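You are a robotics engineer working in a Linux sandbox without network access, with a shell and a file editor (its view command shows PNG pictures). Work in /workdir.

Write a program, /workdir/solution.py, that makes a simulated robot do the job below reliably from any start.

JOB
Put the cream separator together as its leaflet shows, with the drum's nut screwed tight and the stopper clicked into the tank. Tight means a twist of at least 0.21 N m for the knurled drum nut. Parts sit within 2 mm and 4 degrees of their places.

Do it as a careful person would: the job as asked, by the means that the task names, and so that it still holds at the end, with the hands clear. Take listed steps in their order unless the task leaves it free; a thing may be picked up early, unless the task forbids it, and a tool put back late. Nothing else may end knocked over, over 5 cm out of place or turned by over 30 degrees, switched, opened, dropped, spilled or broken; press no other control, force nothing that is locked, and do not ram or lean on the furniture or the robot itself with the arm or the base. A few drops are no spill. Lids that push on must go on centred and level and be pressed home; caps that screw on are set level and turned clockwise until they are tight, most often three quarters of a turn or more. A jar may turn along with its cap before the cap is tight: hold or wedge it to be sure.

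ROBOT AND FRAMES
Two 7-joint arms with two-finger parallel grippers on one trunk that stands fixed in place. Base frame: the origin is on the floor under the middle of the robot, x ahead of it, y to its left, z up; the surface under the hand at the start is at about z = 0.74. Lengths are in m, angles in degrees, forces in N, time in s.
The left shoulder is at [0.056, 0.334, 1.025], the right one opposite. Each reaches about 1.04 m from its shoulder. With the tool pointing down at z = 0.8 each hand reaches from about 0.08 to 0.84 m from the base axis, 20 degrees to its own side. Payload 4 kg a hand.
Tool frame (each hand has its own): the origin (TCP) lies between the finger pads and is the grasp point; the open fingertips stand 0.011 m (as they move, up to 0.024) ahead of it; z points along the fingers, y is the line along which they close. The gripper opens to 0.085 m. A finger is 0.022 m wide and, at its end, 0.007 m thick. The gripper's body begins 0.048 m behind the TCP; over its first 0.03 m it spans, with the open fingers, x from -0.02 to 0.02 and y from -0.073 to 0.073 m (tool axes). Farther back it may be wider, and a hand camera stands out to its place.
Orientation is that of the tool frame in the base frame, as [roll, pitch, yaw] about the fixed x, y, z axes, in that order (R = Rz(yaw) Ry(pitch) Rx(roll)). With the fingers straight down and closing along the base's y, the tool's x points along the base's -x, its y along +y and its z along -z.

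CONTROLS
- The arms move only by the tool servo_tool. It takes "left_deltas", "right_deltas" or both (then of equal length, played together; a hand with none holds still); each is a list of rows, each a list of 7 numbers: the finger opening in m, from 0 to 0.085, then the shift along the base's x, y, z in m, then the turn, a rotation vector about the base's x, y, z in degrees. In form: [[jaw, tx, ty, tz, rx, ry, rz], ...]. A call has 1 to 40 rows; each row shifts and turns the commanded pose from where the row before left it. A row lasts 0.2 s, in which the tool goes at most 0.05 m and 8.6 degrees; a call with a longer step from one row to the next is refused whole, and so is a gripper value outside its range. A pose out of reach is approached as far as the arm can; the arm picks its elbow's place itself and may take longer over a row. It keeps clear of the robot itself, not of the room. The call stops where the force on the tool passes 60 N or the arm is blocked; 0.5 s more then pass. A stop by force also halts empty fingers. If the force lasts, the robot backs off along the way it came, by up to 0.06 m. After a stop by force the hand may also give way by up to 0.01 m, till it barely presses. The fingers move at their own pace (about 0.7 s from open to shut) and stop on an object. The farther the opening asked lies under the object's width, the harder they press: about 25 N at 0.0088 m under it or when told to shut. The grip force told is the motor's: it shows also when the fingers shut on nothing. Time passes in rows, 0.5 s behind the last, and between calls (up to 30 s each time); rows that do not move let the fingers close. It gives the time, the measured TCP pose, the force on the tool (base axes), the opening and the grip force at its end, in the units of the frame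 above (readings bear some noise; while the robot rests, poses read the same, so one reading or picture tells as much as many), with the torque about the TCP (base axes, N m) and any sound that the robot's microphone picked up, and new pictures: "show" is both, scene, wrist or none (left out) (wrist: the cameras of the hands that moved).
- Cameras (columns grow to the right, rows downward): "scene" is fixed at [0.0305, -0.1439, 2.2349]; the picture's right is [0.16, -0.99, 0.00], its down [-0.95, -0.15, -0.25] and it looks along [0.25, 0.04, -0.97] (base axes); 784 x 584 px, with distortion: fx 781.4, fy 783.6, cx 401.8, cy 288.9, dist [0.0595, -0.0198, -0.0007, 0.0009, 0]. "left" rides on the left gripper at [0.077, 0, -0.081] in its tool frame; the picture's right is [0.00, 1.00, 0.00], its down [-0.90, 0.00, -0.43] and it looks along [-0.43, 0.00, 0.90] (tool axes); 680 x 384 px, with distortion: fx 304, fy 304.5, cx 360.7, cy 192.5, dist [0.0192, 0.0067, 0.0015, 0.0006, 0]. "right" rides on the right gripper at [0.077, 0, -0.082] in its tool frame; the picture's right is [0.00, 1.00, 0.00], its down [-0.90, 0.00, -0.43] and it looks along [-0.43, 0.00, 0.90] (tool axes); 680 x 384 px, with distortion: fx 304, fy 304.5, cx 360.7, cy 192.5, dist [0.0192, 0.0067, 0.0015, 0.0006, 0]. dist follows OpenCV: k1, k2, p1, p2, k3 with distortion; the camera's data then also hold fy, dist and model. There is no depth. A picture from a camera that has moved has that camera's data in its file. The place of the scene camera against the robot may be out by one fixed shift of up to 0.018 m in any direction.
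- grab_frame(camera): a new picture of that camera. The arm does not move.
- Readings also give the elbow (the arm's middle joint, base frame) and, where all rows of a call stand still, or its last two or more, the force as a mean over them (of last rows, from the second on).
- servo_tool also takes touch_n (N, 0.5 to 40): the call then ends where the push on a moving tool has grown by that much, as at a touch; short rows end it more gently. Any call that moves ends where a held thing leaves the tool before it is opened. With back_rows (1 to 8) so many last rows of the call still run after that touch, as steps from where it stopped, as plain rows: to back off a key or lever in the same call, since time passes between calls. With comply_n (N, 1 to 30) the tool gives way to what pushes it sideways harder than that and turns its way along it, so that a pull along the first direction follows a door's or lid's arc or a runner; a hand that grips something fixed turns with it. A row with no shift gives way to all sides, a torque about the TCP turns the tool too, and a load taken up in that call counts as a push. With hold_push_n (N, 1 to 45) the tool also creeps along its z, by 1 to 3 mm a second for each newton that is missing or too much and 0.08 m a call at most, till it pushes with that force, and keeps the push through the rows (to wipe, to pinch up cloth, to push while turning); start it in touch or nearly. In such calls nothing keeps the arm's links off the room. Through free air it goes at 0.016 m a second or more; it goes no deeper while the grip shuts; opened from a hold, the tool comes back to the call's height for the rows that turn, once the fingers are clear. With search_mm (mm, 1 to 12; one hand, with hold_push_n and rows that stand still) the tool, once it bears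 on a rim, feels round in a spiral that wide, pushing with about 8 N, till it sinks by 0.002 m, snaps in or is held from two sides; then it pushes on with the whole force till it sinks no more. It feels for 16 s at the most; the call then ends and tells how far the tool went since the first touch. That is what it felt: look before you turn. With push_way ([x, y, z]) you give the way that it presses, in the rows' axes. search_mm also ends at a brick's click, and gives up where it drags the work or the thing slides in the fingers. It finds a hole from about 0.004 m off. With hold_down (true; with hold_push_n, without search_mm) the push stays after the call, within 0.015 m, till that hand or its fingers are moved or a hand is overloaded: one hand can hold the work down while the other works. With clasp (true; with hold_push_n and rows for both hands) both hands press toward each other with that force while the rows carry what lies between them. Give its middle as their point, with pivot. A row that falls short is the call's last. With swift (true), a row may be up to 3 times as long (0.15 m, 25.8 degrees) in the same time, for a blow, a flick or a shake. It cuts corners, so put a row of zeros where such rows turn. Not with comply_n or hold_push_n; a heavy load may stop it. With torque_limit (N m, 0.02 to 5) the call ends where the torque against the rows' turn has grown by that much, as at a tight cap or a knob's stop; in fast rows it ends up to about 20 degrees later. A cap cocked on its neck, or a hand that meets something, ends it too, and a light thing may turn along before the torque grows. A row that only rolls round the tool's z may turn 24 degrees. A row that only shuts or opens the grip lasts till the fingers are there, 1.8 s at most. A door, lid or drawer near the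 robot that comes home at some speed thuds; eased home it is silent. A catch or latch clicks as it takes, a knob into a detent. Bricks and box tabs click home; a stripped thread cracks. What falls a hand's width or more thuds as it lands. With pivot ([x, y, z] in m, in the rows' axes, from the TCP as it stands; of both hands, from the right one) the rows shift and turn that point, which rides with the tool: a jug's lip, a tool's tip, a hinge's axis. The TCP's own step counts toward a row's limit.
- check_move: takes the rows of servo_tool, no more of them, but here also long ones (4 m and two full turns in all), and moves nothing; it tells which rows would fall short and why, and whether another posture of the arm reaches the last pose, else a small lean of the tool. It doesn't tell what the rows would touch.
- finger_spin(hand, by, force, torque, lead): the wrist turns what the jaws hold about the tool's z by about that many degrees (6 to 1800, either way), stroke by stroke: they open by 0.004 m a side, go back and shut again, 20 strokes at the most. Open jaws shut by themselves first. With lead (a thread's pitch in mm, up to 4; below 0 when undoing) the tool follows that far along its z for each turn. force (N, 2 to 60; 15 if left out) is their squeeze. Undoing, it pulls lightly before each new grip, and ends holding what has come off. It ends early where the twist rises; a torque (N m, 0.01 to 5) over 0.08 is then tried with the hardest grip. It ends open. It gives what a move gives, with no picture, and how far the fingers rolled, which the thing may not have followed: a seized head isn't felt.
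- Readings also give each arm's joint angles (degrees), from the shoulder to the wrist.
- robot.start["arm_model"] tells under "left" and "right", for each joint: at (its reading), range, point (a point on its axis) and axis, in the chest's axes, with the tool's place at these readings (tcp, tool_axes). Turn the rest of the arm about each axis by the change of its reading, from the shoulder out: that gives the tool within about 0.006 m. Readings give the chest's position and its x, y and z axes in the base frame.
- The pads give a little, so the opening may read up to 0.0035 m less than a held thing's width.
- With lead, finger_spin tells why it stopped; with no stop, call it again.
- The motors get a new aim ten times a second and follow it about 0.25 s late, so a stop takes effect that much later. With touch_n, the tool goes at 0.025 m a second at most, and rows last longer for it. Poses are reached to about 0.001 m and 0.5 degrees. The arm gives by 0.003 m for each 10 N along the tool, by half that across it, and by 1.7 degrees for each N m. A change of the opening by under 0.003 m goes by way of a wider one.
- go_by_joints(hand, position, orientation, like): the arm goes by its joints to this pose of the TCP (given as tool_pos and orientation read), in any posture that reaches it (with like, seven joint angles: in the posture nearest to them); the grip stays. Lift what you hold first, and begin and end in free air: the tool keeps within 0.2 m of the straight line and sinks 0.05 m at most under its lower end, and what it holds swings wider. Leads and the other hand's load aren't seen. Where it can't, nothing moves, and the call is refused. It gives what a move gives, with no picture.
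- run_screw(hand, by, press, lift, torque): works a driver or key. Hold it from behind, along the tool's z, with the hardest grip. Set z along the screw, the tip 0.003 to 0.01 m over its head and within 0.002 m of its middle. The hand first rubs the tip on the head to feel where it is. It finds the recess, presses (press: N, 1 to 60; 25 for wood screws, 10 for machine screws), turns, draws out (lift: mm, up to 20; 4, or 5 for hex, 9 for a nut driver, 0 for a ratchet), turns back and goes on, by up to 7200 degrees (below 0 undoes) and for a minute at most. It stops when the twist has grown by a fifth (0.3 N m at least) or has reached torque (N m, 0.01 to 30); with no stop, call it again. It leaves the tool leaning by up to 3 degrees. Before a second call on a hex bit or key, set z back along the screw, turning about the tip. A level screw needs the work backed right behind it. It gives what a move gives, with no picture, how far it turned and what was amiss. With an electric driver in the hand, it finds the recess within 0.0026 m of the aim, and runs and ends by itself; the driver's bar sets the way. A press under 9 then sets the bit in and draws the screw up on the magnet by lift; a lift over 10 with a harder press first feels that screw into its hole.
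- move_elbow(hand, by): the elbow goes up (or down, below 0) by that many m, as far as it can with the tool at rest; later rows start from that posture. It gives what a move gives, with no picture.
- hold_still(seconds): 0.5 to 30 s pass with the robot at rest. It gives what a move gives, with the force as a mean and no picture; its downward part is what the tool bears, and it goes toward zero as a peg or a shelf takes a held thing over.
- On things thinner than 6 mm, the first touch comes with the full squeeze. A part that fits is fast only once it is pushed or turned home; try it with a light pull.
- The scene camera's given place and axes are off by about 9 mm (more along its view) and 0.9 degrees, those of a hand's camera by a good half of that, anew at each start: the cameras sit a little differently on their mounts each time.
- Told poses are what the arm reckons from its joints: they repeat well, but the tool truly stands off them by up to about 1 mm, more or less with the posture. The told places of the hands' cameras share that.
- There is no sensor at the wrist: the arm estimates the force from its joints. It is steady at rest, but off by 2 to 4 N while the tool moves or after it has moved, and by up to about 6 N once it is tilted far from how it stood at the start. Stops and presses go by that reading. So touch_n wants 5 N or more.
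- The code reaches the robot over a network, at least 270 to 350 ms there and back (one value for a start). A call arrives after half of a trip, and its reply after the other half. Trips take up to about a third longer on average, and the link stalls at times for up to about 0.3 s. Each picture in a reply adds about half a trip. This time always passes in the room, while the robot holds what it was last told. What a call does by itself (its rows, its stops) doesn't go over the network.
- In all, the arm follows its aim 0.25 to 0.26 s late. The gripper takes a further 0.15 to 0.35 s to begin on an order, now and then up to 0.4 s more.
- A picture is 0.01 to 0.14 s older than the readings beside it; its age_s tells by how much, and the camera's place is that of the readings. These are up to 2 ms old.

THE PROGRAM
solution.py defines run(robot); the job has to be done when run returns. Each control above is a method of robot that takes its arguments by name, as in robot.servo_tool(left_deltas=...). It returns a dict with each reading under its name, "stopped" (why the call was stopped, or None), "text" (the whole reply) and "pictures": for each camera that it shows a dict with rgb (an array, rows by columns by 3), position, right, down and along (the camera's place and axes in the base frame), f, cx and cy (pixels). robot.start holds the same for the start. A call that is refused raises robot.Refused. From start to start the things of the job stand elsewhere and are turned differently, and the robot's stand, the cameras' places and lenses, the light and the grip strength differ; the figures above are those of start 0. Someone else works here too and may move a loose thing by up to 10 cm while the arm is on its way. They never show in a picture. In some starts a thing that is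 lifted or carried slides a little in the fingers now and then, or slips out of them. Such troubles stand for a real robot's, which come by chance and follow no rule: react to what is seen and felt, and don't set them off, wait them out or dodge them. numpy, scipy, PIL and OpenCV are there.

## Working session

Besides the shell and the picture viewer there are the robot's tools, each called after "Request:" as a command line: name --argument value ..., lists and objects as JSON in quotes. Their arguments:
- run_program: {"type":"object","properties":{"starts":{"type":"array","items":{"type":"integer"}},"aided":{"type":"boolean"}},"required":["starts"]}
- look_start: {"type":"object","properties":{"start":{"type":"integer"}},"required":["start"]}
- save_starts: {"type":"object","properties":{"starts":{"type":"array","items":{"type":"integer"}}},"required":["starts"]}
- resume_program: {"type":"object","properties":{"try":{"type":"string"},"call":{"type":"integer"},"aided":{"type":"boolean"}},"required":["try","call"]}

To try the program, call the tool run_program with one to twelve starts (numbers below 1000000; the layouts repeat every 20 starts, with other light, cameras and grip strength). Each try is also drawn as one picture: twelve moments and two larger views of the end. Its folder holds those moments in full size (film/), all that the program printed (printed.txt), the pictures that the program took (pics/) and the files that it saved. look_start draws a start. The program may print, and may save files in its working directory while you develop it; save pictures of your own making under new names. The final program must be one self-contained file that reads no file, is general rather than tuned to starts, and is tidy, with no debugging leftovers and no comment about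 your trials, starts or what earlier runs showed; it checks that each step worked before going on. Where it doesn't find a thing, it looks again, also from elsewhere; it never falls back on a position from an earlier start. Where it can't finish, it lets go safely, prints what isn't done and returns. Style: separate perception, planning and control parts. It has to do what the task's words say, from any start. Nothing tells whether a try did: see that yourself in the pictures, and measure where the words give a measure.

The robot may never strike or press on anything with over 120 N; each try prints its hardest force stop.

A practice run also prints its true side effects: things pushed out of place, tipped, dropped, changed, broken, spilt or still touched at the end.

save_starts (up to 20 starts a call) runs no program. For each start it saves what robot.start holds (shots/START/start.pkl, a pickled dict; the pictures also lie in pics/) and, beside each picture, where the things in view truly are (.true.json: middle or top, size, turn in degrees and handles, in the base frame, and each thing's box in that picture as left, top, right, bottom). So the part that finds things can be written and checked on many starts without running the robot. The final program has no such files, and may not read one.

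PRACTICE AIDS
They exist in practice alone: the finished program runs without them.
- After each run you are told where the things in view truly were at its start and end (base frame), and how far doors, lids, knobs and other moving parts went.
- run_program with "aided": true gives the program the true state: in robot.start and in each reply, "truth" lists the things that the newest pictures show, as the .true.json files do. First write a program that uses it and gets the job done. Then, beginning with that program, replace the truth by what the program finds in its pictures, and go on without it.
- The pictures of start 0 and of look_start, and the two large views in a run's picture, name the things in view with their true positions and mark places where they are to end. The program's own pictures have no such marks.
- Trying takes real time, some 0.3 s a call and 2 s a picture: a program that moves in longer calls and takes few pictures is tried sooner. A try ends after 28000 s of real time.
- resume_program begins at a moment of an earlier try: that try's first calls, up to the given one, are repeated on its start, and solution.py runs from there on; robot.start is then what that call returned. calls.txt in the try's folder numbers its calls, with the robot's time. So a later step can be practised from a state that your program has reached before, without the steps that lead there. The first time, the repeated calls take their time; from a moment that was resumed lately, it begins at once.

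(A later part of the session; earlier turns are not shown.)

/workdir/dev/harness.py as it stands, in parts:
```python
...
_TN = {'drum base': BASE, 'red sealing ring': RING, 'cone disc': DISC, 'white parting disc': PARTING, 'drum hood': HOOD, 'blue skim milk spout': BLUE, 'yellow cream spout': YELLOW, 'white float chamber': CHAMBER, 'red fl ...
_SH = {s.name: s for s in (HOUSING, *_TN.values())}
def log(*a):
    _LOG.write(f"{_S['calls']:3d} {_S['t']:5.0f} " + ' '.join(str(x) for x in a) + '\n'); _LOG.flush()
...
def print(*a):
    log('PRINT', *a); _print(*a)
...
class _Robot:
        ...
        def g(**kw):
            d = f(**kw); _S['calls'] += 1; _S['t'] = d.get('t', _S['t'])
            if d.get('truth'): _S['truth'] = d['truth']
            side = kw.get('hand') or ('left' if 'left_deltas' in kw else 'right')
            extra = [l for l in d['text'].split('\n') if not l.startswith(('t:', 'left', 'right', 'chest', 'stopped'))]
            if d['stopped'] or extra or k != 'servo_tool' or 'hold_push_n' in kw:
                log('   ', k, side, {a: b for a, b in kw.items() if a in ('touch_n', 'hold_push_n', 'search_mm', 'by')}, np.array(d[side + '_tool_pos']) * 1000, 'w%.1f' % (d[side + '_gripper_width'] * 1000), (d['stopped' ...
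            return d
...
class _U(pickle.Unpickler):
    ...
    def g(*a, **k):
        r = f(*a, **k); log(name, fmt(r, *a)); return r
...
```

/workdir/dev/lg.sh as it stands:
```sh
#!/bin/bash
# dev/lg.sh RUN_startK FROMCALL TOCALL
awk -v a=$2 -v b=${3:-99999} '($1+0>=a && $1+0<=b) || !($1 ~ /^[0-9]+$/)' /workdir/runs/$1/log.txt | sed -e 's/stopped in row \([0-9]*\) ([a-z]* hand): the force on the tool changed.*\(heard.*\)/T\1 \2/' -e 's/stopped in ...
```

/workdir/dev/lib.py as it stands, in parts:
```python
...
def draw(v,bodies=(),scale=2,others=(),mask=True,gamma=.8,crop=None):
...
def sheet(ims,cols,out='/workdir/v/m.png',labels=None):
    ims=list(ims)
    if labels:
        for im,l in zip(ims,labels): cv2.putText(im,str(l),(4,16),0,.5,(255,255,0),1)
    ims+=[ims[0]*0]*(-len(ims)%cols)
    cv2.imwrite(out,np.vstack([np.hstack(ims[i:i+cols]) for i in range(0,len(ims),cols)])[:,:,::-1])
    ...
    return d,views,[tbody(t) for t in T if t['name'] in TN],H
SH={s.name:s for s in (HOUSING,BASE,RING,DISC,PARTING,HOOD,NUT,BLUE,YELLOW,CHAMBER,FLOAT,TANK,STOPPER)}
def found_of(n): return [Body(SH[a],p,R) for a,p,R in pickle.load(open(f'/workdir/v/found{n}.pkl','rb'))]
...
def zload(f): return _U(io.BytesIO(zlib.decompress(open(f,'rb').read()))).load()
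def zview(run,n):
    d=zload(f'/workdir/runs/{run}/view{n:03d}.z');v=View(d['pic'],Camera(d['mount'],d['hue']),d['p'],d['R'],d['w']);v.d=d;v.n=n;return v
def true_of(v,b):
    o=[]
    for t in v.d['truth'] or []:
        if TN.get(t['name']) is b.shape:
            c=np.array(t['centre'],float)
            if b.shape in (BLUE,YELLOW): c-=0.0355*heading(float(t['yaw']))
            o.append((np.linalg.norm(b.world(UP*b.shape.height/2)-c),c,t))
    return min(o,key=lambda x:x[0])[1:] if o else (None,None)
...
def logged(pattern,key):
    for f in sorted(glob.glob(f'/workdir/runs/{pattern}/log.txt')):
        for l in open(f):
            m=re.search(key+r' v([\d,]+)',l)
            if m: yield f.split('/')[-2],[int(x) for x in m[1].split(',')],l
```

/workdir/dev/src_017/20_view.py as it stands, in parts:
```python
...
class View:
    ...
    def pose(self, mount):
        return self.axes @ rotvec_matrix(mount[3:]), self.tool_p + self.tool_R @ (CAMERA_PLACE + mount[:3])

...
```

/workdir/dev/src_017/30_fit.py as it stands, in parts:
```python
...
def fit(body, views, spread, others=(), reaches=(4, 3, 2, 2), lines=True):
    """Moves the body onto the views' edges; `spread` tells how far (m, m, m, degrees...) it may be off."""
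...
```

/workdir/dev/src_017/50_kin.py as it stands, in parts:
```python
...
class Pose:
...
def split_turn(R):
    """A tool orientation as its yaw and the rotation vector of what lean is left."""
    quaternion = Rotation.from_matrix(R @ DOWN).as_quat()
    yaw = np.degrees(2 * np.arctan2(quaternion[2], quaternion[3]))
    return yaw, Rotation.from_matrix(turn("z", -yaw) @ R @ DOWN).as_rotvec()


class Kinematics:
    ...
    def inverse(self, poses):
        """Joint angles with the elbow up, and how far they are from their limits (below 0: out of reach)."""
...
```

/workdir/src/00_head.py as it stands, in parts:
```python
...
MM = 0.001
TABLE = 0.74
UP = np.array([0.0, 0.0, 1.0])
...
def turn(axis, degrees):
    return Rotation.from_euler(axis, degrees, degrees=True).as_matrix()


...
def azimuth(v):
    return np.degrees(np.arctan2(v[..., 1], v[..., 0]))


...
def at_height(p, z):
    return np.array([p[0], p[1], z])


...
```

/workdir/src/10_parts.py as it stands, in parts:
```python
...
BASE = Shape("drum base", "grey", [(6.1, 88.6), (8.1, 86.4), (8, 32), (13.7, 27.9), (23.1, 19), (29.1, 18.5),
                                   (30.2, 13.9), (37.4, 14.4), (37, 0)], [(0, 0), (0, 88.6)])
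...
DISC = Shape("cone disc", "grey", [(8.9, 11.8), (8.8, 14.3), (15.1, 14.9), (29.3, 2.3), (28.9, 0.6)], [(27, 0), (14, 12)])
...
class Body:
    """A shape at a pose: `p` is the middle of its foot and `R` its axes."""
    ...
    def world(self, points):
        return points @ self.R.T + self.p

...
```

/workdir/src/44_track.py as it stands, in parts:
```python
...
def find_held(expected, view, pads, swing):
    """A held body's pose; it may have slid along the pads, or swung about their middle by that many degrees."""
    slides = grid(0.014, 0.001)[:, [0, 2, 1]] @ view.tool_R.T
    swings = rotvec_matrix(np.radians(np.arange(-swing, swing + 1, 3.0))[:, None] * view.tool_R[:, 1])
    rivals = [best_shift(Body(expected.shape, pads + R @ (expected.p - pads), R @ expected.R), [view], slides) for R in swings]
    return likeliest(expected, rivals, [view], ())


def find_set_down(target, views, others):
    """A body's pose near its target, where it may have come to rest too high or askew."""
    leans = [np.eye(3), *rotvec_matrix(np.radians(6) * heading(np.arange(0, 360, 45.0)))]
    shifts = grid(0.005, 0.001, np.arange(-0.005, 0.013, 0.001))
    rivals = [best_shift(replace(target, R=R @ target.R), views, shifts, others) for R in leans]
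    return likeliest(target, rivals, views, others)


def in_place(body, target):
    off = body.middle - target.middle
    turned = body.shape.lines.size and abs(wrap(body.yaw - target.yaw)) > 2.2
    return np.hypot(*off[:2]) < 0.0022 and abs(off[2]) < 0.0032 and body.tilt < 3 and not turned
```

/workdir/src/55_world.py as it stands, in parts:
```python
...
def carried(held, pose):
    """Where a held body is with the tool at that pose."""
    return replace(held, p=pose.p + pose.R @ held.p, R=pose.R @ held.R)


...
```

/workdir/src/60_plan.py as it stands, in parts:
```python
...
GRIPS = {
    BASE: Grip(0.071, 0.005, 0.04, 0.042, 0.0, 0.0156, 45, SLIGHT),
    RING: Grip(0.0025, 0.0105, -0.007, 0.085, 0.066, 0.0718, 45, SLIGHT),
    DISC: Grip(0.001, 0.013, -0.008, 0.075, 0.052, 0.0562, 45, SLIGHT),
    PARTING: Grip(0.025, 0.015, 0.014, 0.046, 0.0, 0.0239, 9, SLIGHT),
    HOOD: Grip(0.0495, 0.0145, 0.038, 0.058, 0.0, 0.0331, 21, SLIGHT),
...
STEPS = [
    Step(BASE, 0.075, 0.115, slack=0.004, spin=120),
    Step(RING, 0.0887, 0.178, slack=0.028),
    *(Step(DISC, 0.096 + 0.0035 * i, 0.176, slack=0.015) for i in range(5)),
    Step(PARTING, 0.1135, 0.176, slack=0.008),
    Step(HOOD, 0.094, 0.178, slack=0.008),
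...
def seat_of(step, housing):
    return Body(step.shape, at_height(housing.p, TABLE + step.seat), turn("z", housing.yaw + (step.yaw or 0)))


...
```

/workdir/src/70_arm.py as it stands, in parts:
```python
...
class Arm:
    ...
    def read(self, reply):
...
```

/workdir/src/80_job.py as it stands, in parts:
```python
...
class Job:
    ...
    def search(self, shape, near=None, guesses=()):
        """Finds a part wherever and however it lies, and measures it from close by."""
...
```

```bash
cd /workdir; dev/lg.sh 018_start75 151 215 | head -60; grep -c . runs/018_start75/log.txt; sed -n '135,142p' runs/018_start75/calls.txt | cut -c1-300
```

```text
151 405 left {'hold_push_n': 8, 'search_mm': 4} [522.6 17.3 859.8] w56.3 stopped in row 3 (left hand): it sank and bears again, or is held from two sides; the commanded pose i
152 406 left [523. 17.1 859.3] w56.3 T4
152 406 lower True from [-8.8 5.8 67.9] to [-8.1 5.6 8.2] q3 -4
153 408 jaw 75 w75.5 [522.9 17.1 859.5] f [ 0.3 -0.9 -0.1]
154 410 find_set_down v54 cone disc [535.1 9.5 844.5] tilt0.8 yaw-45.3 m0.72 err[ 0.2 -0.5 1.5] ttilt0 d[ 1.5 -0.5 -2. ] ok
154 410 === STEP 6 cone disc cpu77
154 410 choose cone disc left cost0.1 lean-0 yaw195>150 to[533.9 9.9 850. ] tt0
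155 415 refind v55 cone disc [453.6 375. 764.6] tilt0.0 m0.72 err[-0.4 -0. 0.6] ttilt0 d[-0.9 -0.3 0.1]
162 425 jaw 52 w57.0 [453.8 375. 778.2] f [1.1 0.3 0.3]
164 432 find_held v56 cone disc [535.1 9.7 918.4] tilt0.3 yaw-45.1 m0.72 err[ 1.1 -0.3 1.4] ttilt0 dhand[ 1.4 -0.2 -2.4] w57.0
167 438 left [531.2 10.2 888.4] w56.3 T17
167 438 lower False from [-0.1 0.1 65. ] to [-1.2 -0.3 26.8] q3 -5
169 441 find_held v57 cone disc [534. 10.9 918.3] tilt12.2 yaw-45.7 m0.71 err[0.3 0.3 1.1] ttilt11 dhand[-0.9 -0.2 -1.5] w56.3
171 444 find_held v58 cone disc [533.5 9.8 916.3] tilt0.4 yaw-45.3 m0.71 err[ 0.4 -0.3 1.3] ttilt1 dhand[ 0. 0. -0.] w56.3
174 451 left [531. 10.3 887.6] w56.3 T16
175 466 left {'hold_push_n': 8, 'search_mm': 4} [527. 11.3 870.4] w56.0 stopped in row 3 (left hand): it sank and bears again, or is held from two sides; the commanded pose is
176 467 left [527.9 11.1 868.8] w56.0 T4
176 467 lower True from [-0.3 -0.1 66.4] to [-3.2 0.1 9.1] q3 -3
177 469 jaw 75 w75.2 [526.5 11.9 869. ] f [ 2.2 -0.1 -1.6]
178 471 find_set_down v59 cone disc [534.7 9. 850. ] tilt0.0 yaw-45.3 m0.44 err[ 0.7 -1. 7. ] ttilt0 d[ 1.1 -1.1 -0. ] ok
178 471 === STEP 7 parting disc cpu78
178 471 choose parting disc left cost0.0 lean-0 yaw180>165 to[533.9 9.9 853.5] tt0
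179 475 refind v60 parting disc [453.9 185. 764.6] tilt0.0 m0.71 err[-0.1 0. -0.2] ttilt0 d[-0. -0.1 0.1]
187 487 jaw 0 w24.0 [453.6 184.9 804.7] f [ 0.3 -0.7 -0.9]
189 492 find_held v61 parting disc [533.4 11.2 916.7] tilt0.1 yaw-15.2 m0.61 err[ 0.3 0.2 -0.1] ttilt0 dhand[ 0.8 -0.2 -0.2] w24.0
193 499 left [532.5 10.3 919.3] w24.0 T16
193 499 lower False from [-0.8 0.6 63.4] to [-0.3 0.3 26. ] q3 -2
195 502 find_held v62 parting disc [533.7 10.5 917.4] tilt0.5 yaw-15.6 m0.68 err[0.6 0.6 1.6] ttilt0 dhand[ 0.4 -0. -1.1] w24.0
198 509 left [533.3 9.6 918.7] w24.0 T16
199 526 left {'hold_push_n': 8, 'search_mm': 4} [538.6 7.7 918.4] w24.0 the left tool went since the first touch: [0.0052, -0.0019, -0.0002]
200 528 left [538.7 7.9 918.2] w24.0 T4
200 528 lower False from [ 0.1 0.4 63.2] to [ 5.9 -2.1 26. ] q3 -2
202 531 find_held v63 parting disc [529.9 10.5 915. ] tilt8.9 yaw-15.0 m0.66 err[-0.7 -0.3 -0.9] ttilt11 dhand[-4.8 -0.1 1.1] w24.0
204 534 find_held v64 parting disc [533.8 10. 915.7] tilt0.1 yaw-15.4 m0.69 err[-0.2 -0. -1.1] ttilt2 dhand[ 0.1 -0.2 -0. ] w24.0
205 538 left [532.3 11.2 917.2] w24.0 T17
206 551 left {'hold_push_n': 8, 'search_mm': 4} [523.8 14.8 919.8] w24.0 the left tool went since the first touch: [-0.0084, 0.004, 0.0023]
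207 553 left [527.1 14. 918.7] w24.0 T5
207 553 lower False from [ 0.2 -0.1 62.2] to [-3.3 3.1 25.4] q3 -1
209 556 find_held v65 parting disc [532.4 10. 915.6] tilt0.4 yaw-15.4 m0.65 err[-0.5 -0. -1.1] ttilt3 dhand[-0.3 -0. -0. ] w24.0
212 563 left [531.6 10.9 917. ] w24.0 T17
213 580 left {'hold_push_n': 8, 'search_mm': 4} [529.1 8.5 917.9] w24.0 the left tool went since the first touch: [-0.0025, -0.0019, 0.0007]
214 582 left [529.3 8.7 918. ] w24.0 T4
214 582 lower False from [ 0.1 -0.1 62.6] to [-1.4 -1.5 24.6] q3 -1
215 583 PRINT parting disc: it doesn't go down to its place; trying again
455
135 380.1 s servo_tool
136 381.3 s servo_tool
137 382.4 s servo_tool
138 384.1 s servo_tool
139 385.3 s servo_tool
140 386.4 s servo_tool
141 387.4 s servo_tool
142 388.8 s servo_tool
```

```bash
cd /workdir; export OMP_NUM_THREADS=1 OPENBLAS_NUM_THREADS=1; cat dev/sv.py; python - <<'EOF'
exec(open('/workdir/dev/lib.py').read())
job=zload('/workdir/runs/018_start75/state05.z')[0];K=job.arms[0].kinematics;print(K.low,K.high)
ims=[]
for n in (48,49,50,51,52,53,54,59):
    v=zview('018_start75',n);P=Pose(v.tool_p,v.tool_R);print(n,v.tool_p*1000,split_turn(v.tool_R)[0],np.degrees(split_turn(v.tool_R)[1]),K.inverse([P]))
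    if n in (50,53,54,59): ims.append(draw(v,[],1,mask=False))
sheet(ims,2)
EOF
```

```text
# sv.py run n n n ... : sheet of views
import os
exec(open('/workdir/dev/lib.py').read())
V=[zview(sys.argv[1],int(n)) for n in sys.argv[2:]]
sheet([draw(v,scale=float(os.environ.get('S',.75)),mask=False) for v in V],int(os.environ.get('C',2)),labels=[v.n for v in V])Traceback (most recent call last):
  File "<stdin>", line 2, in <module>
  File "<string>", line 63, in zload
  File "<string>", line 62, in persistent_load
KeyError: 'peg'
```

View /workdir/v/m.png

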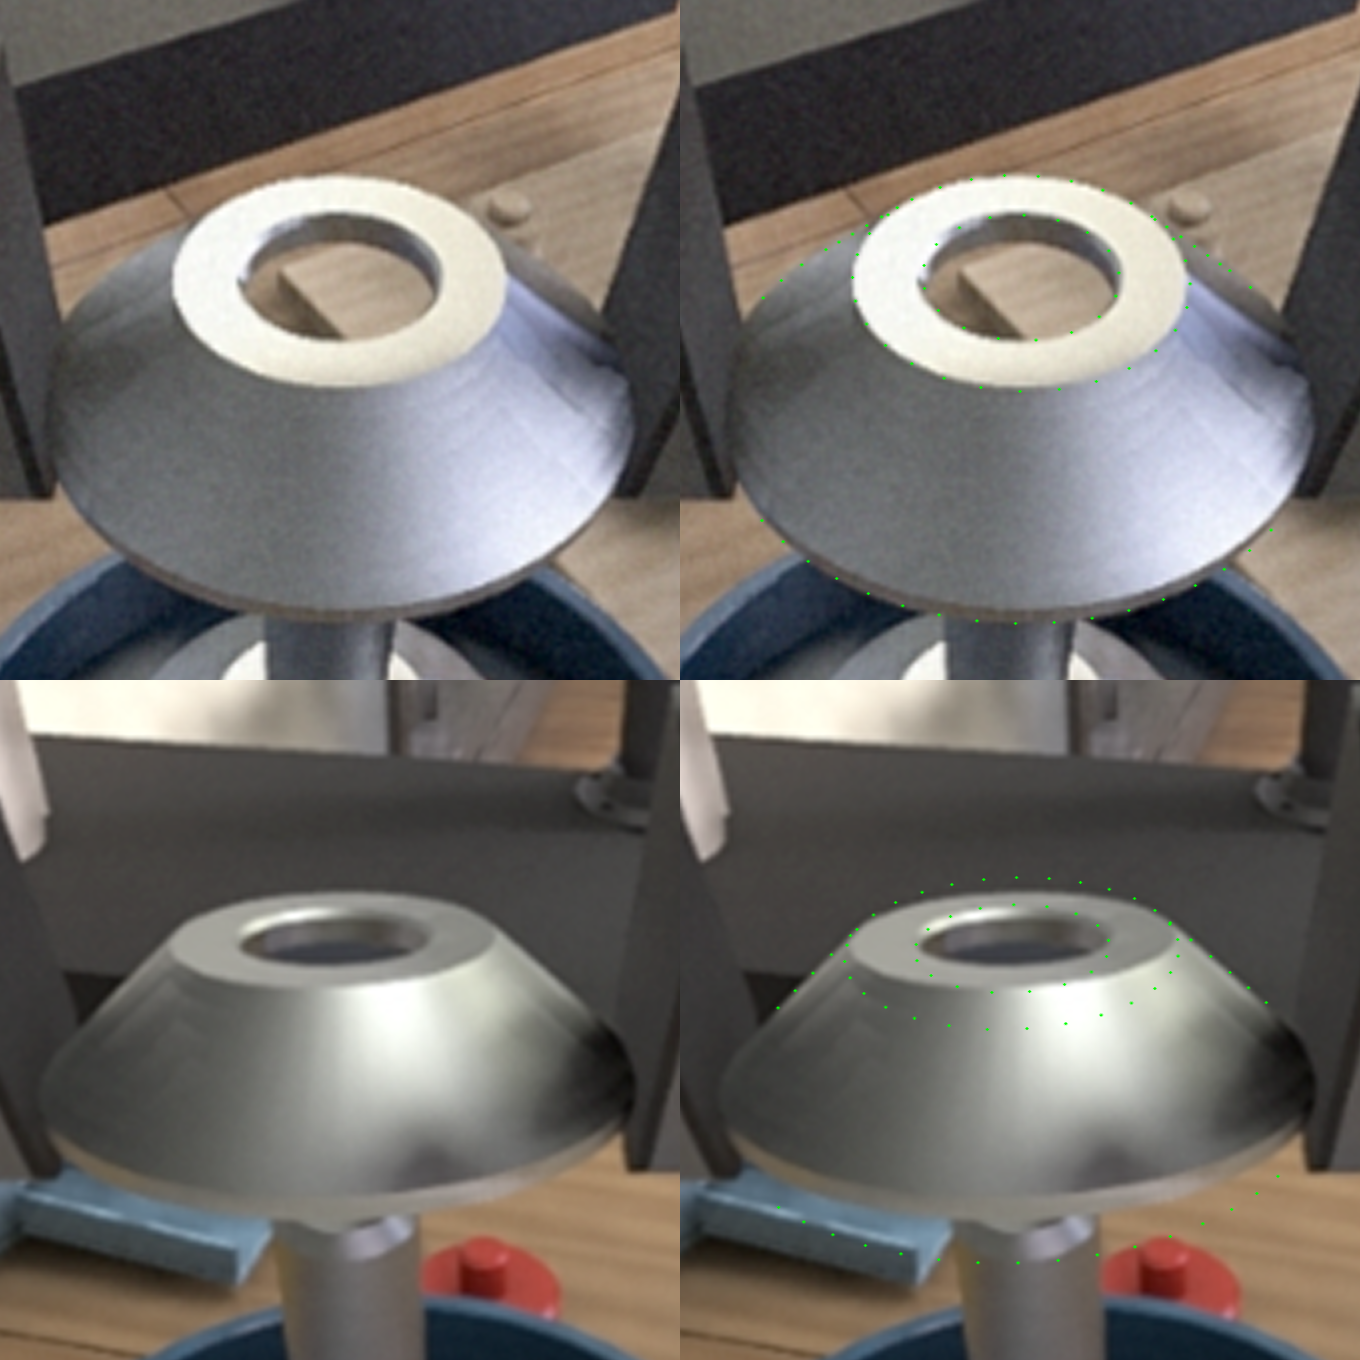

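```bash
cd /workdir; export OMP_NUM_THREADS=1 OPENBLAS_NUM_THREADS=1; sed -i 's/^SH={s.name:s for s in (HOUSING,BASE,RING,DISC,PARTING,HOOD,NUT,BLUE,YELLOW,CHAMBER,FLOAT,TANK,STOPPER)}/SH={s.name:s for s in (HOUSING,BASE,RING,DISC,PARTING,HOOD,NUT,BLUE,YELLOW,CHAMBER,FLOAT,TANK,STOPPER,PEG)}/' dev/lib.py; sed -i 's/_SH = {s.name: s for s in (HOUSING, /_SH = {s.name: s for s in (HOUSING, PEG, /' dev/harness.py; python - <<'EOF'
exec(open('/workdir/dev/lib.py').read())
job=zload('/workdir/runs/018_start75/state05.z')[0];K=job.arms[0].kinematics;print(K.low,K.high)
ims=[]
for n in (48,49,50,51,52,53,54,59):
    v=zview('018_start75',n);P=Pose(v.tool_p,v.tool_R);print(n,v.tool_p*1000,'%.0f'%split_turn(v.tool_R)[0],np.degrees(split_turn(v.tool_R)[1]),*K.inverse([P]))
    if n in (50,54,59): ims.append(draw(v,[],1,mask=False,crop=(np.array([.534,.01,.88]),170)))
sheet(ims,3)
EOF
```

```text
[-175. -126. -175.    2. -175. -117. -175.] [175. 126. 175. 145. 175. 117. 175.]
48 [533.9   9.6 926.6] 149 [  0.5 -17.2   0. ] [[ 33.2  56.5   0.   39.8  -1.3 100.8  -2.8]] [16.2]
49 [533.   10.  926.6] 149 [  0.5 -16.8  -0. ] [[33.2 55.9  0.  41.1 -1.3 99.8 -2.8]] [17.2]
50 [531.3  12.8 924.4] 150 [  1.4 -25.5  -0. ] [[ 32.5  66.8   0.   20.8  -2.7 117.8  -3.2]] [-0.8]
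51 [527.8  14.5 922.4] 150 [  1.5 -26.3  -0. ] [[ 32.5  66.7   0.   21.7  -2.8 117.8  -3.2]] [-0.8]
52 [524.9  16.8 920.3] 150 [  1.6 -26.9  -0. ] [[ 32.4  66.4   0.   23.   -2.9 117.4  -3. ]] [-0.4]
53 [522.3  17.3 918.9] 150 [  1.9 -27.2  -0. ] [[ 32.3  66.1   0.   24.2  -3.2 116.8  -2.9]] [0.2]
54 [522.2  17.7 919.9] 150 [  1.7 -27.5   0. ] [[ 32.4  66.5   0.   23.3  -3.  117.7  -3. ]] [-0.7]
59 [526.9  11.7 929.5] 155 [ 0.3 12.5  0. ] [[ 35.1  31.9   0.   86.6   2.4  49.1 -11.3]] [58.4]
```

View /workdir/v/m.png

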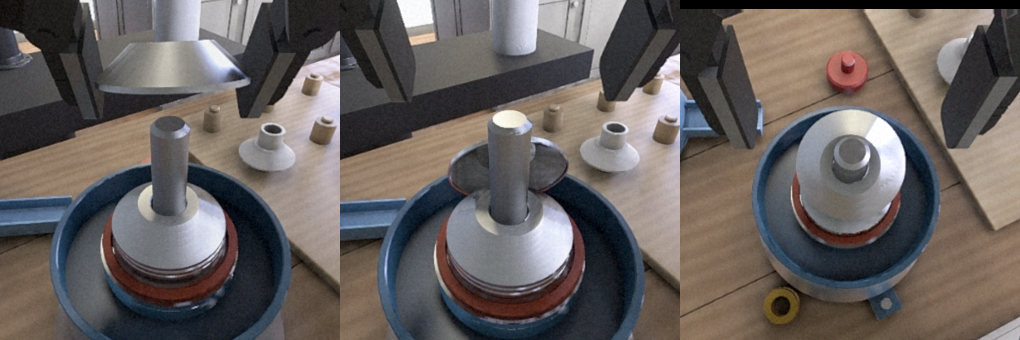

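```bash
cd /workdir; for s in 71 72 73 74; do echo "== $s"; n=$(grep -m1 PRINT runs/018_start$s/log.txt | awk '{print $1}'); dev/lg.sh 018_start$s $((n-12)) $((n+22)) | grep -v '=== STEP' | head -17; done
```

```text
== 71
156 403 find_held v48 drum hood [534.5 9.4 917.5] tilt0.4 yaw-74.9 m0.74 err[ 0.7 -0.5 0.7] ttilt1 dhand[-0.6 0.3 0.1] w34.3
160 414 left [534.6 9.1 899.2] w34.3 T31
160 414 lower True from [ 0.1 0.6 84. ] to [-0.4 -0.4 1.1] q3 -5
161 416 jaw 58 w58.1 [535.2 9.4 899.1] f [ 0.9 -1.3 -0.7]
162 418 find_set_down v49 drum hood [534.8 9.8 836. ] tilt0.7 yaw-75.2 m0.80 err[ 1.1 -0.1 2.2] ttilt0 d[0.6 0. 2. ] ok
162 418 choose drum nut left cost1.6 lean0 yaw45>150 to[534.1 9.9 891. ] tt0
163 424 refind v50 drum nut [457.5 -45.6 740. ] tilt0.0 m0.76 err[ 0.5 -0.6 0.5] ttilt0 d[ 0.9 -0.2 -0. ]
166 430 jaw 0 w30.0 [457.6 -45.8 765.7] f [-0.1 -0.7 0.8]
167 432 LOST w3.1 [457. -45.5 825.8] chest axes: [[1.0, 0.0, 0.0], [0.0, 1.0, 0.0], [0.0, 0.0, 1.0]]
167 432 PRINT drum nut: it sits badly in the fingers; trying again
168 434 left {} [457. -45.6 825.6] w0.0 stopped in row 1 (left hand): the held thing left the tool; the commanded pose is now the measured one
168 434 LOST w0.0 [457. -45.6 825.6] stopped in row 1 (left hand): the held thing left the tool; the commanded pose is now the measured one
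169 435 jaw 50 w50.4 [456.9 -45.6 825.6] f [ 1.3 -0.1 -2.1]
171 439 go_by_joints left {} [456.9 -45.6 885.1] w50.4 
174 450 find_fallen v51,52,53 drum nut [444.3 -38.1 740.4] tilt2.4 yaw136.9 m0.85 err[ 0.5 -0.2 0.9] ttilt0 cpu67
177 462 measure v54,55,56 drum nut [444.9 -38.1 740.1] tilt0.1 m0.80 err[ 0.9 -0.1 0.6] ttilt0 bot740.0758649089908
177 462 choose drum nut left cost2.7 lean0 yaw45>150 to[534.1 9.9 891. ] tt0
== 72
232 784 right [499. 66.5 945.4] w4.8 T12
232 784 lower True from [-0.3 -0.7 26.9] to [-0.3 -0.5 0.3] q3 17
233 785 jaw 20 w20.0 [498.9 66.5 945.2] f [-0.4 1.5 -0.1]
234 787 find_set_down v69 float chamber [483.2 9.4 901.3] tilt0.2 yaw59.8 m0.73 err[0.2 0.5 0.8] ttilt0 d[-0.2 -0.8 0.3] ok
234 787 choose float right cost0.0 lean-0 yaw0>-15 to[483.5 10.6 912. ] tt0
235 792 refind v70 float [285.6 97.1 740. ] tilt0.0 m0.80 err[-0.4 0.1 -0.4] ttilt0 d[ 1.1 -0.4 0. ]
243 804 jaw 0 w14.0 [285.9 96.9 778.4] f [0.1 1.7 0. ]
244 806 right {} [285.8 97.4 839. ] w0.0 stopped in row 7 (right hand): the held thing left the tool; the commanded pose is now the measured one
244 806 LOST w0.0 [285.8 97.4 839. ] stopped in row 7 (right hand): the held thing left the tool; the commanded pose is now the measured one
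244 806 PRINT float: it has slipped out of the fingers; trying again
245 808 jaw 34 w34.0 [285.8 97.5 839.1] f [-1.1 1.9 -0.5]
249 819 find_fallen v71,72,73 float [286.6 104.3 741.1] tilt7.0 yaw53.0 m0.77 err[-1.2 0.9 0.6] ttilt0 cpu84
252 834 measure v74,75,76 float [286.9 105.3 740.3] tilt0.1 m0.83 err[-1.1 0.2 -0.1] ttilt0 bot740.2989754963361
252 834 choose float right cost0.0 lean0 yaw135>120 to[483.5 10.6 912. ] tt0
253 838 go_by_joints right {} [281.7 95.5 890.3] w85.2 
254 840 refind v77 float [286.7 105.1 740.4] tilt0.1 m0.81 err[-1.3 0.1 -0. ] ttilt0 d[-0.2 -0.1 0. ]
256 846 jaw 0 w13.6 [287. 105.4 778.6] f [-0.9 1.1 -0.4]
== 73
215 725 find_held v57 yellow spout [581.3 10.7 920.2] tilt1.9 yaw-135.2 m0.77 err[-0.7 -0.4 -0.3] ttilt1 yerr2.8 dhand[-1.6 -0. -2.5] w6.0
219 730 find_held v58 yellow spout [583.3 10.3 918.3] tilt0.1 yaw-135.2 m0.75 err[-0.1 -0.5 0.8] ttilt1 yerr2.8 dhand[-0.1 -0. -0. ] w6.0
223 739 left [594.9 66.8 908. ] w6.0 T21
223 739 lower True from [ 0.4 -0.2 54.6] to [-0. -1.1 0.2] q3 14
224 740 jaw 20 w20.0 [595.1 67. 907.9] f [ 0.7 0.7 -0.9]
225 742 find_set_down v59 yellow spout [583.6 8.4 863.2] tilt0.3 yaw-137.8 m0.76 err[-0.3 -0.7 0.7] ttilt0 yerr-0.8 d[-0.5 -1.4 0.2] BAD
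227 749 find_set_down v59,60,61 yellow spout [583.9 8.5 863.4] tilt0.3 yaw-137.7 m0.80 err[-0. -0.6 0.9] ttilt0 yerr-0.7 d[-0.2 -1.3 0.4] BAD
227 749 PRINT yellow spout: it isn't seen in its place; trying again
230 760 find_fallen v62,63,64 yellow spout [584.3 8.3 863.3] tilt0.6 yaw52.7 m0.83 err[ 0.2 -0.7 0.8] ttilt0 yerr-170.3 cpu86
233 776 measure v65,66,67 yellow spout [584.2 8.7 864. ] tilt0.7 yaw-137.8 m0.84 err[ 0.2 -0.3 1.5] ttilt0 yerr-0.8 bot863.2898751500987
233 776 choose yellow spout left cost0.0 lean-0 yaw42>45 to[583.7 10.2 863. ] tt0
234 779 refind v68 yellow spout [584.5 8.4 863.7] tilt0.7 yaw-137.7 m0.75 err[ 0.4 -0.5 1.2] ttilt0 yerr-0.7 d[ 0.3 -0.2 -0.3]
242 791 jaw 0 w4.8 [544.4 53.9 908.6] f [-0.1 0.4 0.1]
244 795 find_held v69 yellow spout [584.3 9.2 918.5] tilt0.9 yaw-135.5 m0.66 err[ 0.9 0.3 -0. ] ttilt0 yerr-0.5 dhand[-0.2 -0.3 -0.2] w4.8
246 801 left [542.2 51.7 908.6] w4.8 T21
246 801 lower True from [ 0.2 0.3 54.6] to [ 0.6 -0.7 -0.4] q3 -16
247 803 jaw 20 w20.0 [542. 52.5 908.5] f [-1.3 1.4 0.2]
== 74
 38 141 refind v22 sealing ring [503.1 380.5 759.7] tilt0.0 m0.76 err[-0.9 0.5 0.8] ttilt0 d[1. 1. 0.2]
 42 148 jaw 66 w71.2 [503. 380.4 773.3] f [-0.9 0.9 0.7]
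 44 154 find_held v23 sealing ring [481.9 12.6 919.7] tilt1.9 yaw-44.7 m0.65 err[-0.1 0.6 1.7] ttilt2 dhand[ 0.5 0.2 -1.4] w71.2
 46 162 left [483.1 11.2 854.4] w71.2 T28
 46 162 lower True from [-0.1 -0.3 89.9] to [-0.1 -0.3 14.2] q3 10
 47 164 jaw 85 w85.2 [483.2 11.2 854.4] f [-1.3 1.2 0.7]
 48 166 find_set_down v24 sealing ring [484. 11.7 828.5] tilt5.3 yaw-44.8 m0.76 err[ 0.1 1.5 -0.4] ttilt0 d[ 0.8 0.8 -0.2] BAD
 50 172 find_set_down v24,25,26 sealing ring [484.2 10.7 830.9] tilt3.3 yaw-44.9 m0.78 err[0.3 0.6 2. ] ttilt0 d[ 1. -0.2 2.2] BAD
 50 172 PRINT sealing ring: it isn't seen in its place; trying again
 53 182 find_fallen v27,28,29 sealing ring [484. 10. 827.3] tilt5.3 yaw-0.2 m0.77 err[-0. -0.2 -1.6] ttilt0 cpu55
 56 196 measure v30,31,32 sealing ring [484.5 10.7 830.5] tilt0.1 m0.77 err[0.5 0.7 1.6] ttilt0 bot830.4155783526292
 56 196 choose cone disc left cost0.5 lean-0 yaw225>195 to[483.8 10. 836. ] tt0
 57 200 go_by_joints left {} [474. 17.6 975.1] w85.2 
 58 203 refind v33 cone disc [403. 280.2 764.6] tilt0.0 m0.72 err[-1. 0.2 0.6] ttilt0 d[ 0.2 -0.2 0.1]
 60 208 jaw 52 w57.6 [402.4 280.1 778.5] f [-1.5 -0.9 -1. ]
 62 214 find_held v34 cone disc [482.3 11. 917. ] tilt1.2 yaw-29.9 m0.65 err[-1.6 -0. 1. ] ttilt1 dhand[-0.1 -0.2 -0.9] w57.6
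 66 224 left [483.3 11.3 854.7] w57.6 T28
```

```bash
cd /workdir; export OMP_NUM_THREADS=1 OPENBLAS_NUM_THREADS=1; python - <<'EOF'
exec(open('/workdir/dev/lib.py').read())
for run,N in (('018_start75',(45,46,47,48,49,56,57)),):
  for n in N:
    v=zview(run,n);pose=Pose(v.tool_p,v.tool_R);b=carried(v.d['held'],pose);c,t=true_of(v,b);g=GRIPS[b.shape]
    r=find_held(b,v,pose.p+g.ahead*pose.R[:,2],g.swing)
    print(n,'tool',v.tool_p*1000,'est',r.world(7*MM*UP)*1000,'true',c*1000,'axis',np.degrees(r.R[:2,2]),'m%.2f'%r.match,[x['centre'] for x in v.d['truth'] if x['name']=='drum base'])
EOF
grep -h 'lower False' runs/018*/log.txt runs/016*/log.txt | wc -l; grep -B3 'lower False' runs/018_start{68,69,70,71,72,73,74}/log.txt | cut -c1-200 | grep -v servo_tool
```

```text
45 tool [534.9   8.5 930.5] est [533.2   9.9 923.8] true [533.  10. 924.] axis [0.1 0.1] m0.71 [[0.534, 0.01, 0.859]]
46 tool [533.1   9.9 927.6] est [531.1  11.4 920.6] true [531.  11. 921.] axis [ 0.1 -0.4] m0.71 [[0.534, 0.01, 0.859]]
47 tool [532.6   9.9 927.6] est [531.4  10.8 921.9] true [531.  11. 922.] axis [-7.3  3.8] m0.71 [[0.534, 0.01, 0.859]]
48 tool [533.9   9.6 926.6] est [531.5  11.2 920.8] true [532.  11. 921.] axis [ 0.2 -0.5] m0.71 [[0.534, 0.01, 0.859]]
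49 tool [533.   10.  926.6] est [527.3  13.2 924.7] true [529.  12. 926.] axis [-22.2  11.2] m0.68 [[0.534, 0.01, 0.859]]
56 tool [533.8  10.2 930. ] est [534.1  10.5 923.1] true [534.  10. 924.] axis [ 0.1 -0.1] m0.73 [[0.534, 0.01, 0.859]]
57 tool [533.4  10.8 928.4] est [534.6  10.8 923.5] true [535.  10. 924.] axis [10.8 -4.4] m0.75 [[0.534, 0.01, 0.859]]
95
runs/018_start69/log.txt- 53   179 jaw 52 w57.5 [439.  307.7 779.2] f [ 0.9 -0.6  0.2]
runs/018_start69/log.txt- 55   186 find_held v27 cone disc [634.3   9.8 916.3] tilt0.5 yaw-29.7 m0.69 err[0.3 0.7 1.3] ttilt1 dhand[-0.6 -0.1  0. ] w57.5
runs/018_start69/log.txt: 59   193 lower False from [-1.1 -0.1 80.8] to [-0.2  0.  55.1] q3 19
--
runs/018_start69/log.txt- 75   225 jaw 52 w57.5 [439.1 403.6 778.6] f [ 0.4 -0.4  1.6]
runs/018_start69/log.txt- 77   232 find_held v32 cone disc [634.5   9.5 914.9] tilt1.4 yaw-44.7 m0.69 err[ 0.4  0.4 -0.1] ttilt1 dhand[-1.2  0.   0. ] w57.5
runs/018_start69/log.txt: 79   237 lower False from [ 0.3  0.1 76. ] to [ 0.   0.9 51.1] q3 13
--
runs/018_start69/log.txt- 98   273 jaw 52 w57.5 [440.2 212.9 778.8] f [-0.5 -0.2  2.8]
runs/018_start69/log.txt-100   279 find_held v37 cone disc [634.    9.9 916.1] tilt0.1 yaw-14.7 m0.62 err[ 0.  -0.1  1.1] ttilt1 dhand[-0.6  0.2  0. ] w57.5
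runs/018_start69/log.txt:102   284 lower False from [-0.   0.4 73.2] to [-0.1  0.5 47.6] q3 16
--
runs/018_start69/log.txt-132   348 jaw 52 w57.5 [528.7 404.  778.4] f [ 0.5 -0.1  1. ]
runs/018_start69/log.txt-134   355 find_held v44 cone disc [634.9  10.2 916.1] tilt0.5 yaw-44.9 m0.66 err[1.  1.2 0.1] ttilt0 dhand[-0.7 -0.1 -0.1] w57.5
runs/018_start69/log.txt:137   360 lower False from [-0.1 -0.1 65.8] to [-0.1  0.9 39.9] q3 6
--
runs/018_start74/log.txt- 77   245 jaw 52 w57.6 [316.8 377.3 779.4] f [-1.8  1.1  0.4]
runs/018_start74/log.txt- 79   252 find_held v37 cone disc [484.7  11.7 917.9] tilt0.6 yaw-15.1 m0.70 err[1.8 1.7 1.9] ttilt1 dhand[ 1.5 -0.2 -2.6] w57.6
runs/018_start74/log.txt: 83   258 lower False from [-0.4 -0.7 75.9] to [ 0.3 -0.8 54.2] q3 -10
--
runs/018_start74/log.txt: 90   283 lower False from [-0.2  0.4 76.9] to [ 4.5  6.3 41.6] q3 -11
```

```bash
cd /workdir; W=150 dev/lg.sh 018_start69 55 88 | grep -v -e STEP -e choose -e refind -e jaw;  W=150 dev/lg.sh 018_start74 83 104 | grep -v -e STEP -e choose -e refind -e jaw
```

```text
 55 186 find_held v27 cone disc [634.3 9.8 916.3] tilt0.5 yaw-29.7 m0.69 err[0.3 0.7 1.3] ttilt1 dhand[-0.6 -0.1 0. ] w57.5
 59 193 left [635.3 8.9 905.1] w57.5 T12
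 59 193 lower False from [-1.1 -0.1 80.8] to [-0.2 0. 55.1] q3 19
 61 196 find_held v28 cone disc [635.1 8.9 916.5] tilt7.3 yaw-29.7 m0.73 err[ 1.3 -0. 1.4] ttilt7 dhand[ 0.3 -0.1 -0.8] w57.5
 63 198 find_held v29 cone disc [635.7 9.3 915.6] tilt0.3 yaw-30.1 m0.72 err[0.7 0.4 1.6] ttilt1 dhand[-0.1 -0.1 0.1] w57.5
 64 205 left [635.4 11.5 855.6] w57.5 T29
 64 205 lower True from [ 0.2 -0.1 79.6] to [0.4 0.8 6.4] q3 14
 66 209 find_set_down v30 cone disc [636. 10.2 836.2] tilt0.1 yaw-30.0 m0.75 err[0.9 0.2 0.2] ttilt0 d[0.5 0.7 0.2] ok
 77 232 find_held v32 cone disc [634.5 9.5 914.9] tilt1.4 yaw-44.7 m0.69 err[ 0.4 0.4 -0.1] ttilt1 dhand[-1.2 0. 0. ] w57.5
 79 237 left [635.7 9.5 904.6] w57.5 T12
 79 237 lower False from [ 0.3 0.1 76. ] to [ 0. 0.9 51.1] q3 13
 81 240 find_held v33 cone disc [636. 8.6 917.5] tilt2.4 yaw-45.2 m0.69 err[1. 0.3 1.5] ttilt2 dhand[ 0.9 0. -1.1] w57.5
 85 244 find_held v34 cone disc [636.4 9.2 916.2] tilt0.5 yaw-44.8 m0.69 err[1.4 0.2 1.2] ttilt1 dhand[ 0.1 -0.1 0. ] w57.5
 83 258 left [485.1 10.3 905.8] w57.6 T10
 83 258 lower False from [-0.4 -0.7 75.9] to [ 0.3 -0.8 54.2] q3 -10
 85 261 find_held v38 cone disc [477.1 9.5 913.9] tilt9.3 yaw-15.4 m0.63 err[-4. -0.8 -1.2] ttilt10 dhand[-4.9 -0. 4.5] w57.6
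 87 264 find_held v39 cone disc [483. 11.2 916.4] tilt0.3 yaw-15.1 m0.64 err[-3.9 -0.8 0.4] ttilt1 dhand[-0.1 -0. -0. ] w57.6
 88 268 left [492.6 13.3 905.4] w57.6 T11
 89 282 left {'hold_push_n': 8, 'search_mm': 4} [496.8 20. 895.2] w56.4 stopped in row 3 (left hand): it sank and bears again, or is held from two sid
 90 283 left [497.7 19.8 894.4] w56.4 T4
 90 283 lower False from [-0.2 0.4 76.9] to [ 4.5 6.3 41.6] q3 -11
 92 286 find_held v40 cone disc [485.3 11.8 922.9] tilt42.4 yaw-24.6 m0.62 err[0.8 1.2 1.1] ttilt42 dhand[-0.3 0.1 -8. ] w56.4
 94 290 find_held v41 cone disc [483. 10.5 916. ] tilt0.4 yaw-15.2 m0.69 err[-1. 0.5 1. ] ttilt1 dhand[-0.4 -0. 0.1] w56.4
 98 300 left [484.7 11.4 858.4] w56.4 T26
 98 300 lower True from [ 0.5 1.1 76.8] to [0.1 0.4 9.6] q3 4
100 303 find_set_down v42 cone disc [483.9 11.3 843.1] tilt0.5 yaw-14.9 m0.74 err[-0.1 0.4 3.1] ttilt0 d[0.7 0.5 3.6] BAD
102 309 find_set_down v42,43,44 cone disc [483.3 11.2 841.8] tilt0.7 yaw-14.9 m0.71 err[-0.6 0.3 1.8] ttilt0 d[0.1 0.3 2.3] ok
```

```bash
cd /workdir; export OMP_NUM_THREADS=1 OPENBLAS_NUM_THREADS=1; cat > dev/t37.py <<'EOF'
exec(open('/workdir/dev/lib.py').read())
R=[]
for f in sorted(glob.glob('/workdir/runs/01[68]_*/log.txt')):
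    run=f.split('/')[-2];ref={};prev=-9;o=[]
    for l in open(f):
        m=re.search(r'(find_held|find_set_down) v(\d+) ([a-z ]+) \[',l)
        if not m or m[3] not in ('drum base','sealing ring','cone disc','parting disc'): continue
        n=int(m[2])
        if run=='018_start75' and n>46: break
        v=zview(run,n);pose=Pose(v.tool_p,v.tool_R);st=v.d['stack']
        tb=[np.array(x['centre']) for x in v.d['truth'] if x['name']=='drum base']
        if not tb: continue
        base=Body(BASE,at_height(v.d['axis'],.815))
        if m[1]=='find_set_down':
            S=[seat_of(s,st[0]) for s in STEPS[1:len(st)]]
            ref[v.d['side']]=fit(base,[v],(.002,.002,0,0,0,0),[st[0],*S]).p-tb[0]
        elif m[3] in('cone disc','parting disc') and n!=prev+1:
            b=carried(v.d['held'],pose);g=GRIPS[b.shape];r=find_held(b,v,pose.p+g.ahead*pose.R[:,2],g.swing);c,t=true_of(v,r);e=r.world((7 if b.shape is DISC else 16)*MM*UP)-c
            here=fit(base,[v],(.002,.002,0,0,0,0),[r,st[0],*st[2:]]).p-tb[0]
            a=v.d['axis']-tb[0];F=turn('z',azimuth(pose.R[:,0]))
            o.append([((e-x)@F)[:2]*1000 for x in (a,ref.get(v.d['side'],a),here)])
        if m[1]=='find_held': prev=n
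    if o: print(run,*[np.mean(o,0)[k] for k in range(3)]);R+=o
R=np.array(R);print('mean',R.mean(0),'rms',np.sqrt((R**2).mean(0)),'n>1.4',(np.hypot(R[...,0],R[...,1])>1.4).sum(0),len(R))
EOF
python dev/t37.py
```

```text
016_start16 [ 1.2 -0.5] [ 1.1 -0.4] [ 1.3 -0.2]
016_start18 [ 0.1 -0.4] [ 0.6 -0. ] [ 0.4 -0. ]
016_start19 [0.2 0.1] [0.6 0. ] [ 0.6 -0. ]
016_start40 [ 0.3 -0.6] [ 0.  -0.4] [ 0.1 -0.3]
016_start41 [-0.5  0.5] [-0.1  0.4] [-0.4  0.7]
016_start42 [-0.3  0.2] [ 0.2 -0.1] [ 0.  -0.1]
016_start43 [0.3 0.5] [0.4 0. ] [0.4 0.1]
018_start68 [-0.1  0.3] [ 0.1 -0.1] [-0.1 -0.2]
018_start69 [-0.4 -0.7] [ 0.2 -0.3] [ 0.1 -0.3]
018_start70 [-0.1 -0.3] [-0.1 -0.1] [-0.  -0.1]
018_start71 [0.4 0.1] [ 0.4 -0. ] [ 0.6 -0. ]
018_start72 [0.1 0.1] [ 0.1 -0.2] [ 0.2 -0.2]
018_start73 [-0.4  0.5] [-0.   0.4] [-0.1  0.3]
018_start74 [-0.2 -0.3] [-0.1 -0.2] [-0.1 -0.2]
018_start75 [ 0.2 -0.1] [-0.  -0.2] [ 0.3 -0.2]
mean [[ 0.  -0. ]
 [ 0.2 -0.1]
 [ 0.2 -0. ]] rms [[0.7 0.6]
 [0.6 0.5]
 [0.6 0.4]] n>1.4 [5 6 3] 82
```

```bash
cd /workdir; export OMP_NUM_THREADS=1 OPENBLAS_NUM_THREADS=1; cat > dev/t38.py <<'EOF'
exec(open('/workdir/dev/lib.py').read())
from collections import defaultdict
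k,n=int(sys.argv[1]),int(sys.argv[2]);by=defaultdict(list);names=list(SH)[1:][k::n]
for x in sys.argv[3:]: exec(x)
for run,ns,l in logged('01[68]_*','find_set_down'):
    m=re.search(r'v[\d,]+ ([a-z ]+) \[',l)
    if m[1] not in names or (run=='018_start75' and ns[0]>59): continue
    V=[zview(run,x) for x in ns];d=V[0].d;step=STEPS[len(d['stack'])-1]
    if step.shape.name!=m[1] or abs(float(re.search(r'\[ *\S+ +\S+ +(\S+) *\]',l)[1].strip(']'))/1000-TABLE-step.seat)>.02: continue
    st=[d['stack'][0],*[seat_of(s,d['stack'][0]) for s in STEPS[:len(d['stack'])-1]]]
    t=seat_of(step,st[0]);t.p=at_height(d['axis'],t.p[2]);r=find_set_down(t,V,st+[b for b in d['loose'] if b is not d['part']])
    by[m[1],len(V)>1].append(((r.middle-t.middle)*1000,r.tilt,r.match,run,ns[0],in_place(r,t)))
for nm,v in sorted(by.items()):
    E=np.array([x[0] for x in v]);print(f'{nm[0]:14s}{nm[1]:d} n{len(v):3d} z {np.median(E[:,2]):.1f} sd{E[:,2].std():.1f} xy{np.hypot(*E[:,:2].T).mean():.1f} tilt {np.mean([x[1] for x in v]):.1f} m{np.median([x[2] for x in v]):.2f}',*[f'{x[3][-2:]}:{x[4]}{x[0]}t{x[1]:.0f}m{x[2]:.2f}' for x in v if not x[5] or x[2]<.58 or x[0][2]<-1.5])
EOF
python dev/t38.py 0 2 & python dev/t38.py 1 2; wait
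```

```text
drum nut      0 n 12 z 0.1 sd0.0 xy0.6 tilt 0.0 m0.74
float         0 n 11 z 0.1 sd1.7 xy1.3 tilt 0.1 m0.75 41:85[5.2 2.7 5.9]t0m0.75
float         1 n  1 z 0.6 sd0.0 xy4.7 tilt 0.3 m0.77 41:85[3.9 2.5 0.6]t0m0.77
parting disc  0 n 12 z 0.1 sd0.5 xy0.7 tilt 0.3 m0.71
parting disc  1 n  3 z 0.4 sd0.0 xy0.4 tilt 0.2 m0.75
sealing ring  0 n 15 z 0.7 sd1.2 xy1.1 tilt 0.9 m0.77 42:24[-0.1 -1.   3.5]t0m0.79 72:24[ 1.6 -0.1  0.7]t5m0.78
sealing ring  1 n  5 z 0.6 sd0.1 xy0.6 tilt 0.4 m0.77
stopper       0 n  9 z -0.1 sd1.3 xy0.6 tilt 0.2 m0.77 68:78[-0.7  1.3 -4.2]t0m0.75
stopper       1 n  1 z -0.1 sd0.0 xy1.4 tilt 0.2 m0.68
yellow spout  0 n 13 z 0.3 sd0.4 xy0.7 tilt 0.2 m0.77 73:59[-0.5 -1.3  0.2]t0m0.76
yellow spout  1 n  3 z 0.5 sd0.1 xy0.9 tilt 0.2 m0.80 73:59[-0.2 -1.2  0.4]t0m0.80
blue spout    0 n 12 z 0.4 sd0.2 xy0.5 tilt 0.2 m0.79 40:55[ 0.5 -0.2 -0.2]t0m0.74
cone disc     0 n 69 z 0.1 sd0.9 xy0.8 tilt 0.1 m0.75 41:30[-1.4 -1.9  4.1]t1m0.65 75:54[ 1.   0.  -4.1]t1m0.74 75:59[ 1.  -0.7 -0. ]t0m0.41
cone disc     1 n 11 z 0.3 sd0.1 xy0.4 tilt 0.1 m0.73
drum base     0 n 15 z 0.0 sd0.1 xy0.5 tilt 0.2 m0.82
drum hood     0 n 12 z 0.1 sd0.1 xy0.5 tilt 0.1 m0.82
float chamber 0 n 11 z 0.3 sd1.4 xy0.5 tilt 0.2 m0.70 18:121[ 0.   0.2 -4.6]t0m0.74
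milk tank     0 n 10 z 0.2 sd1.3 xy0.7 tilt 0.2 m0.75 18:132[ 0.2 -0.1 -4.1]t0m0.79
milk tank     1 n  1 z -4.1 sd0.0 xy0.2 tilt 0.1 m0.82 18:132[ 0.1 -0.1 -4.1]t0m0.82
```

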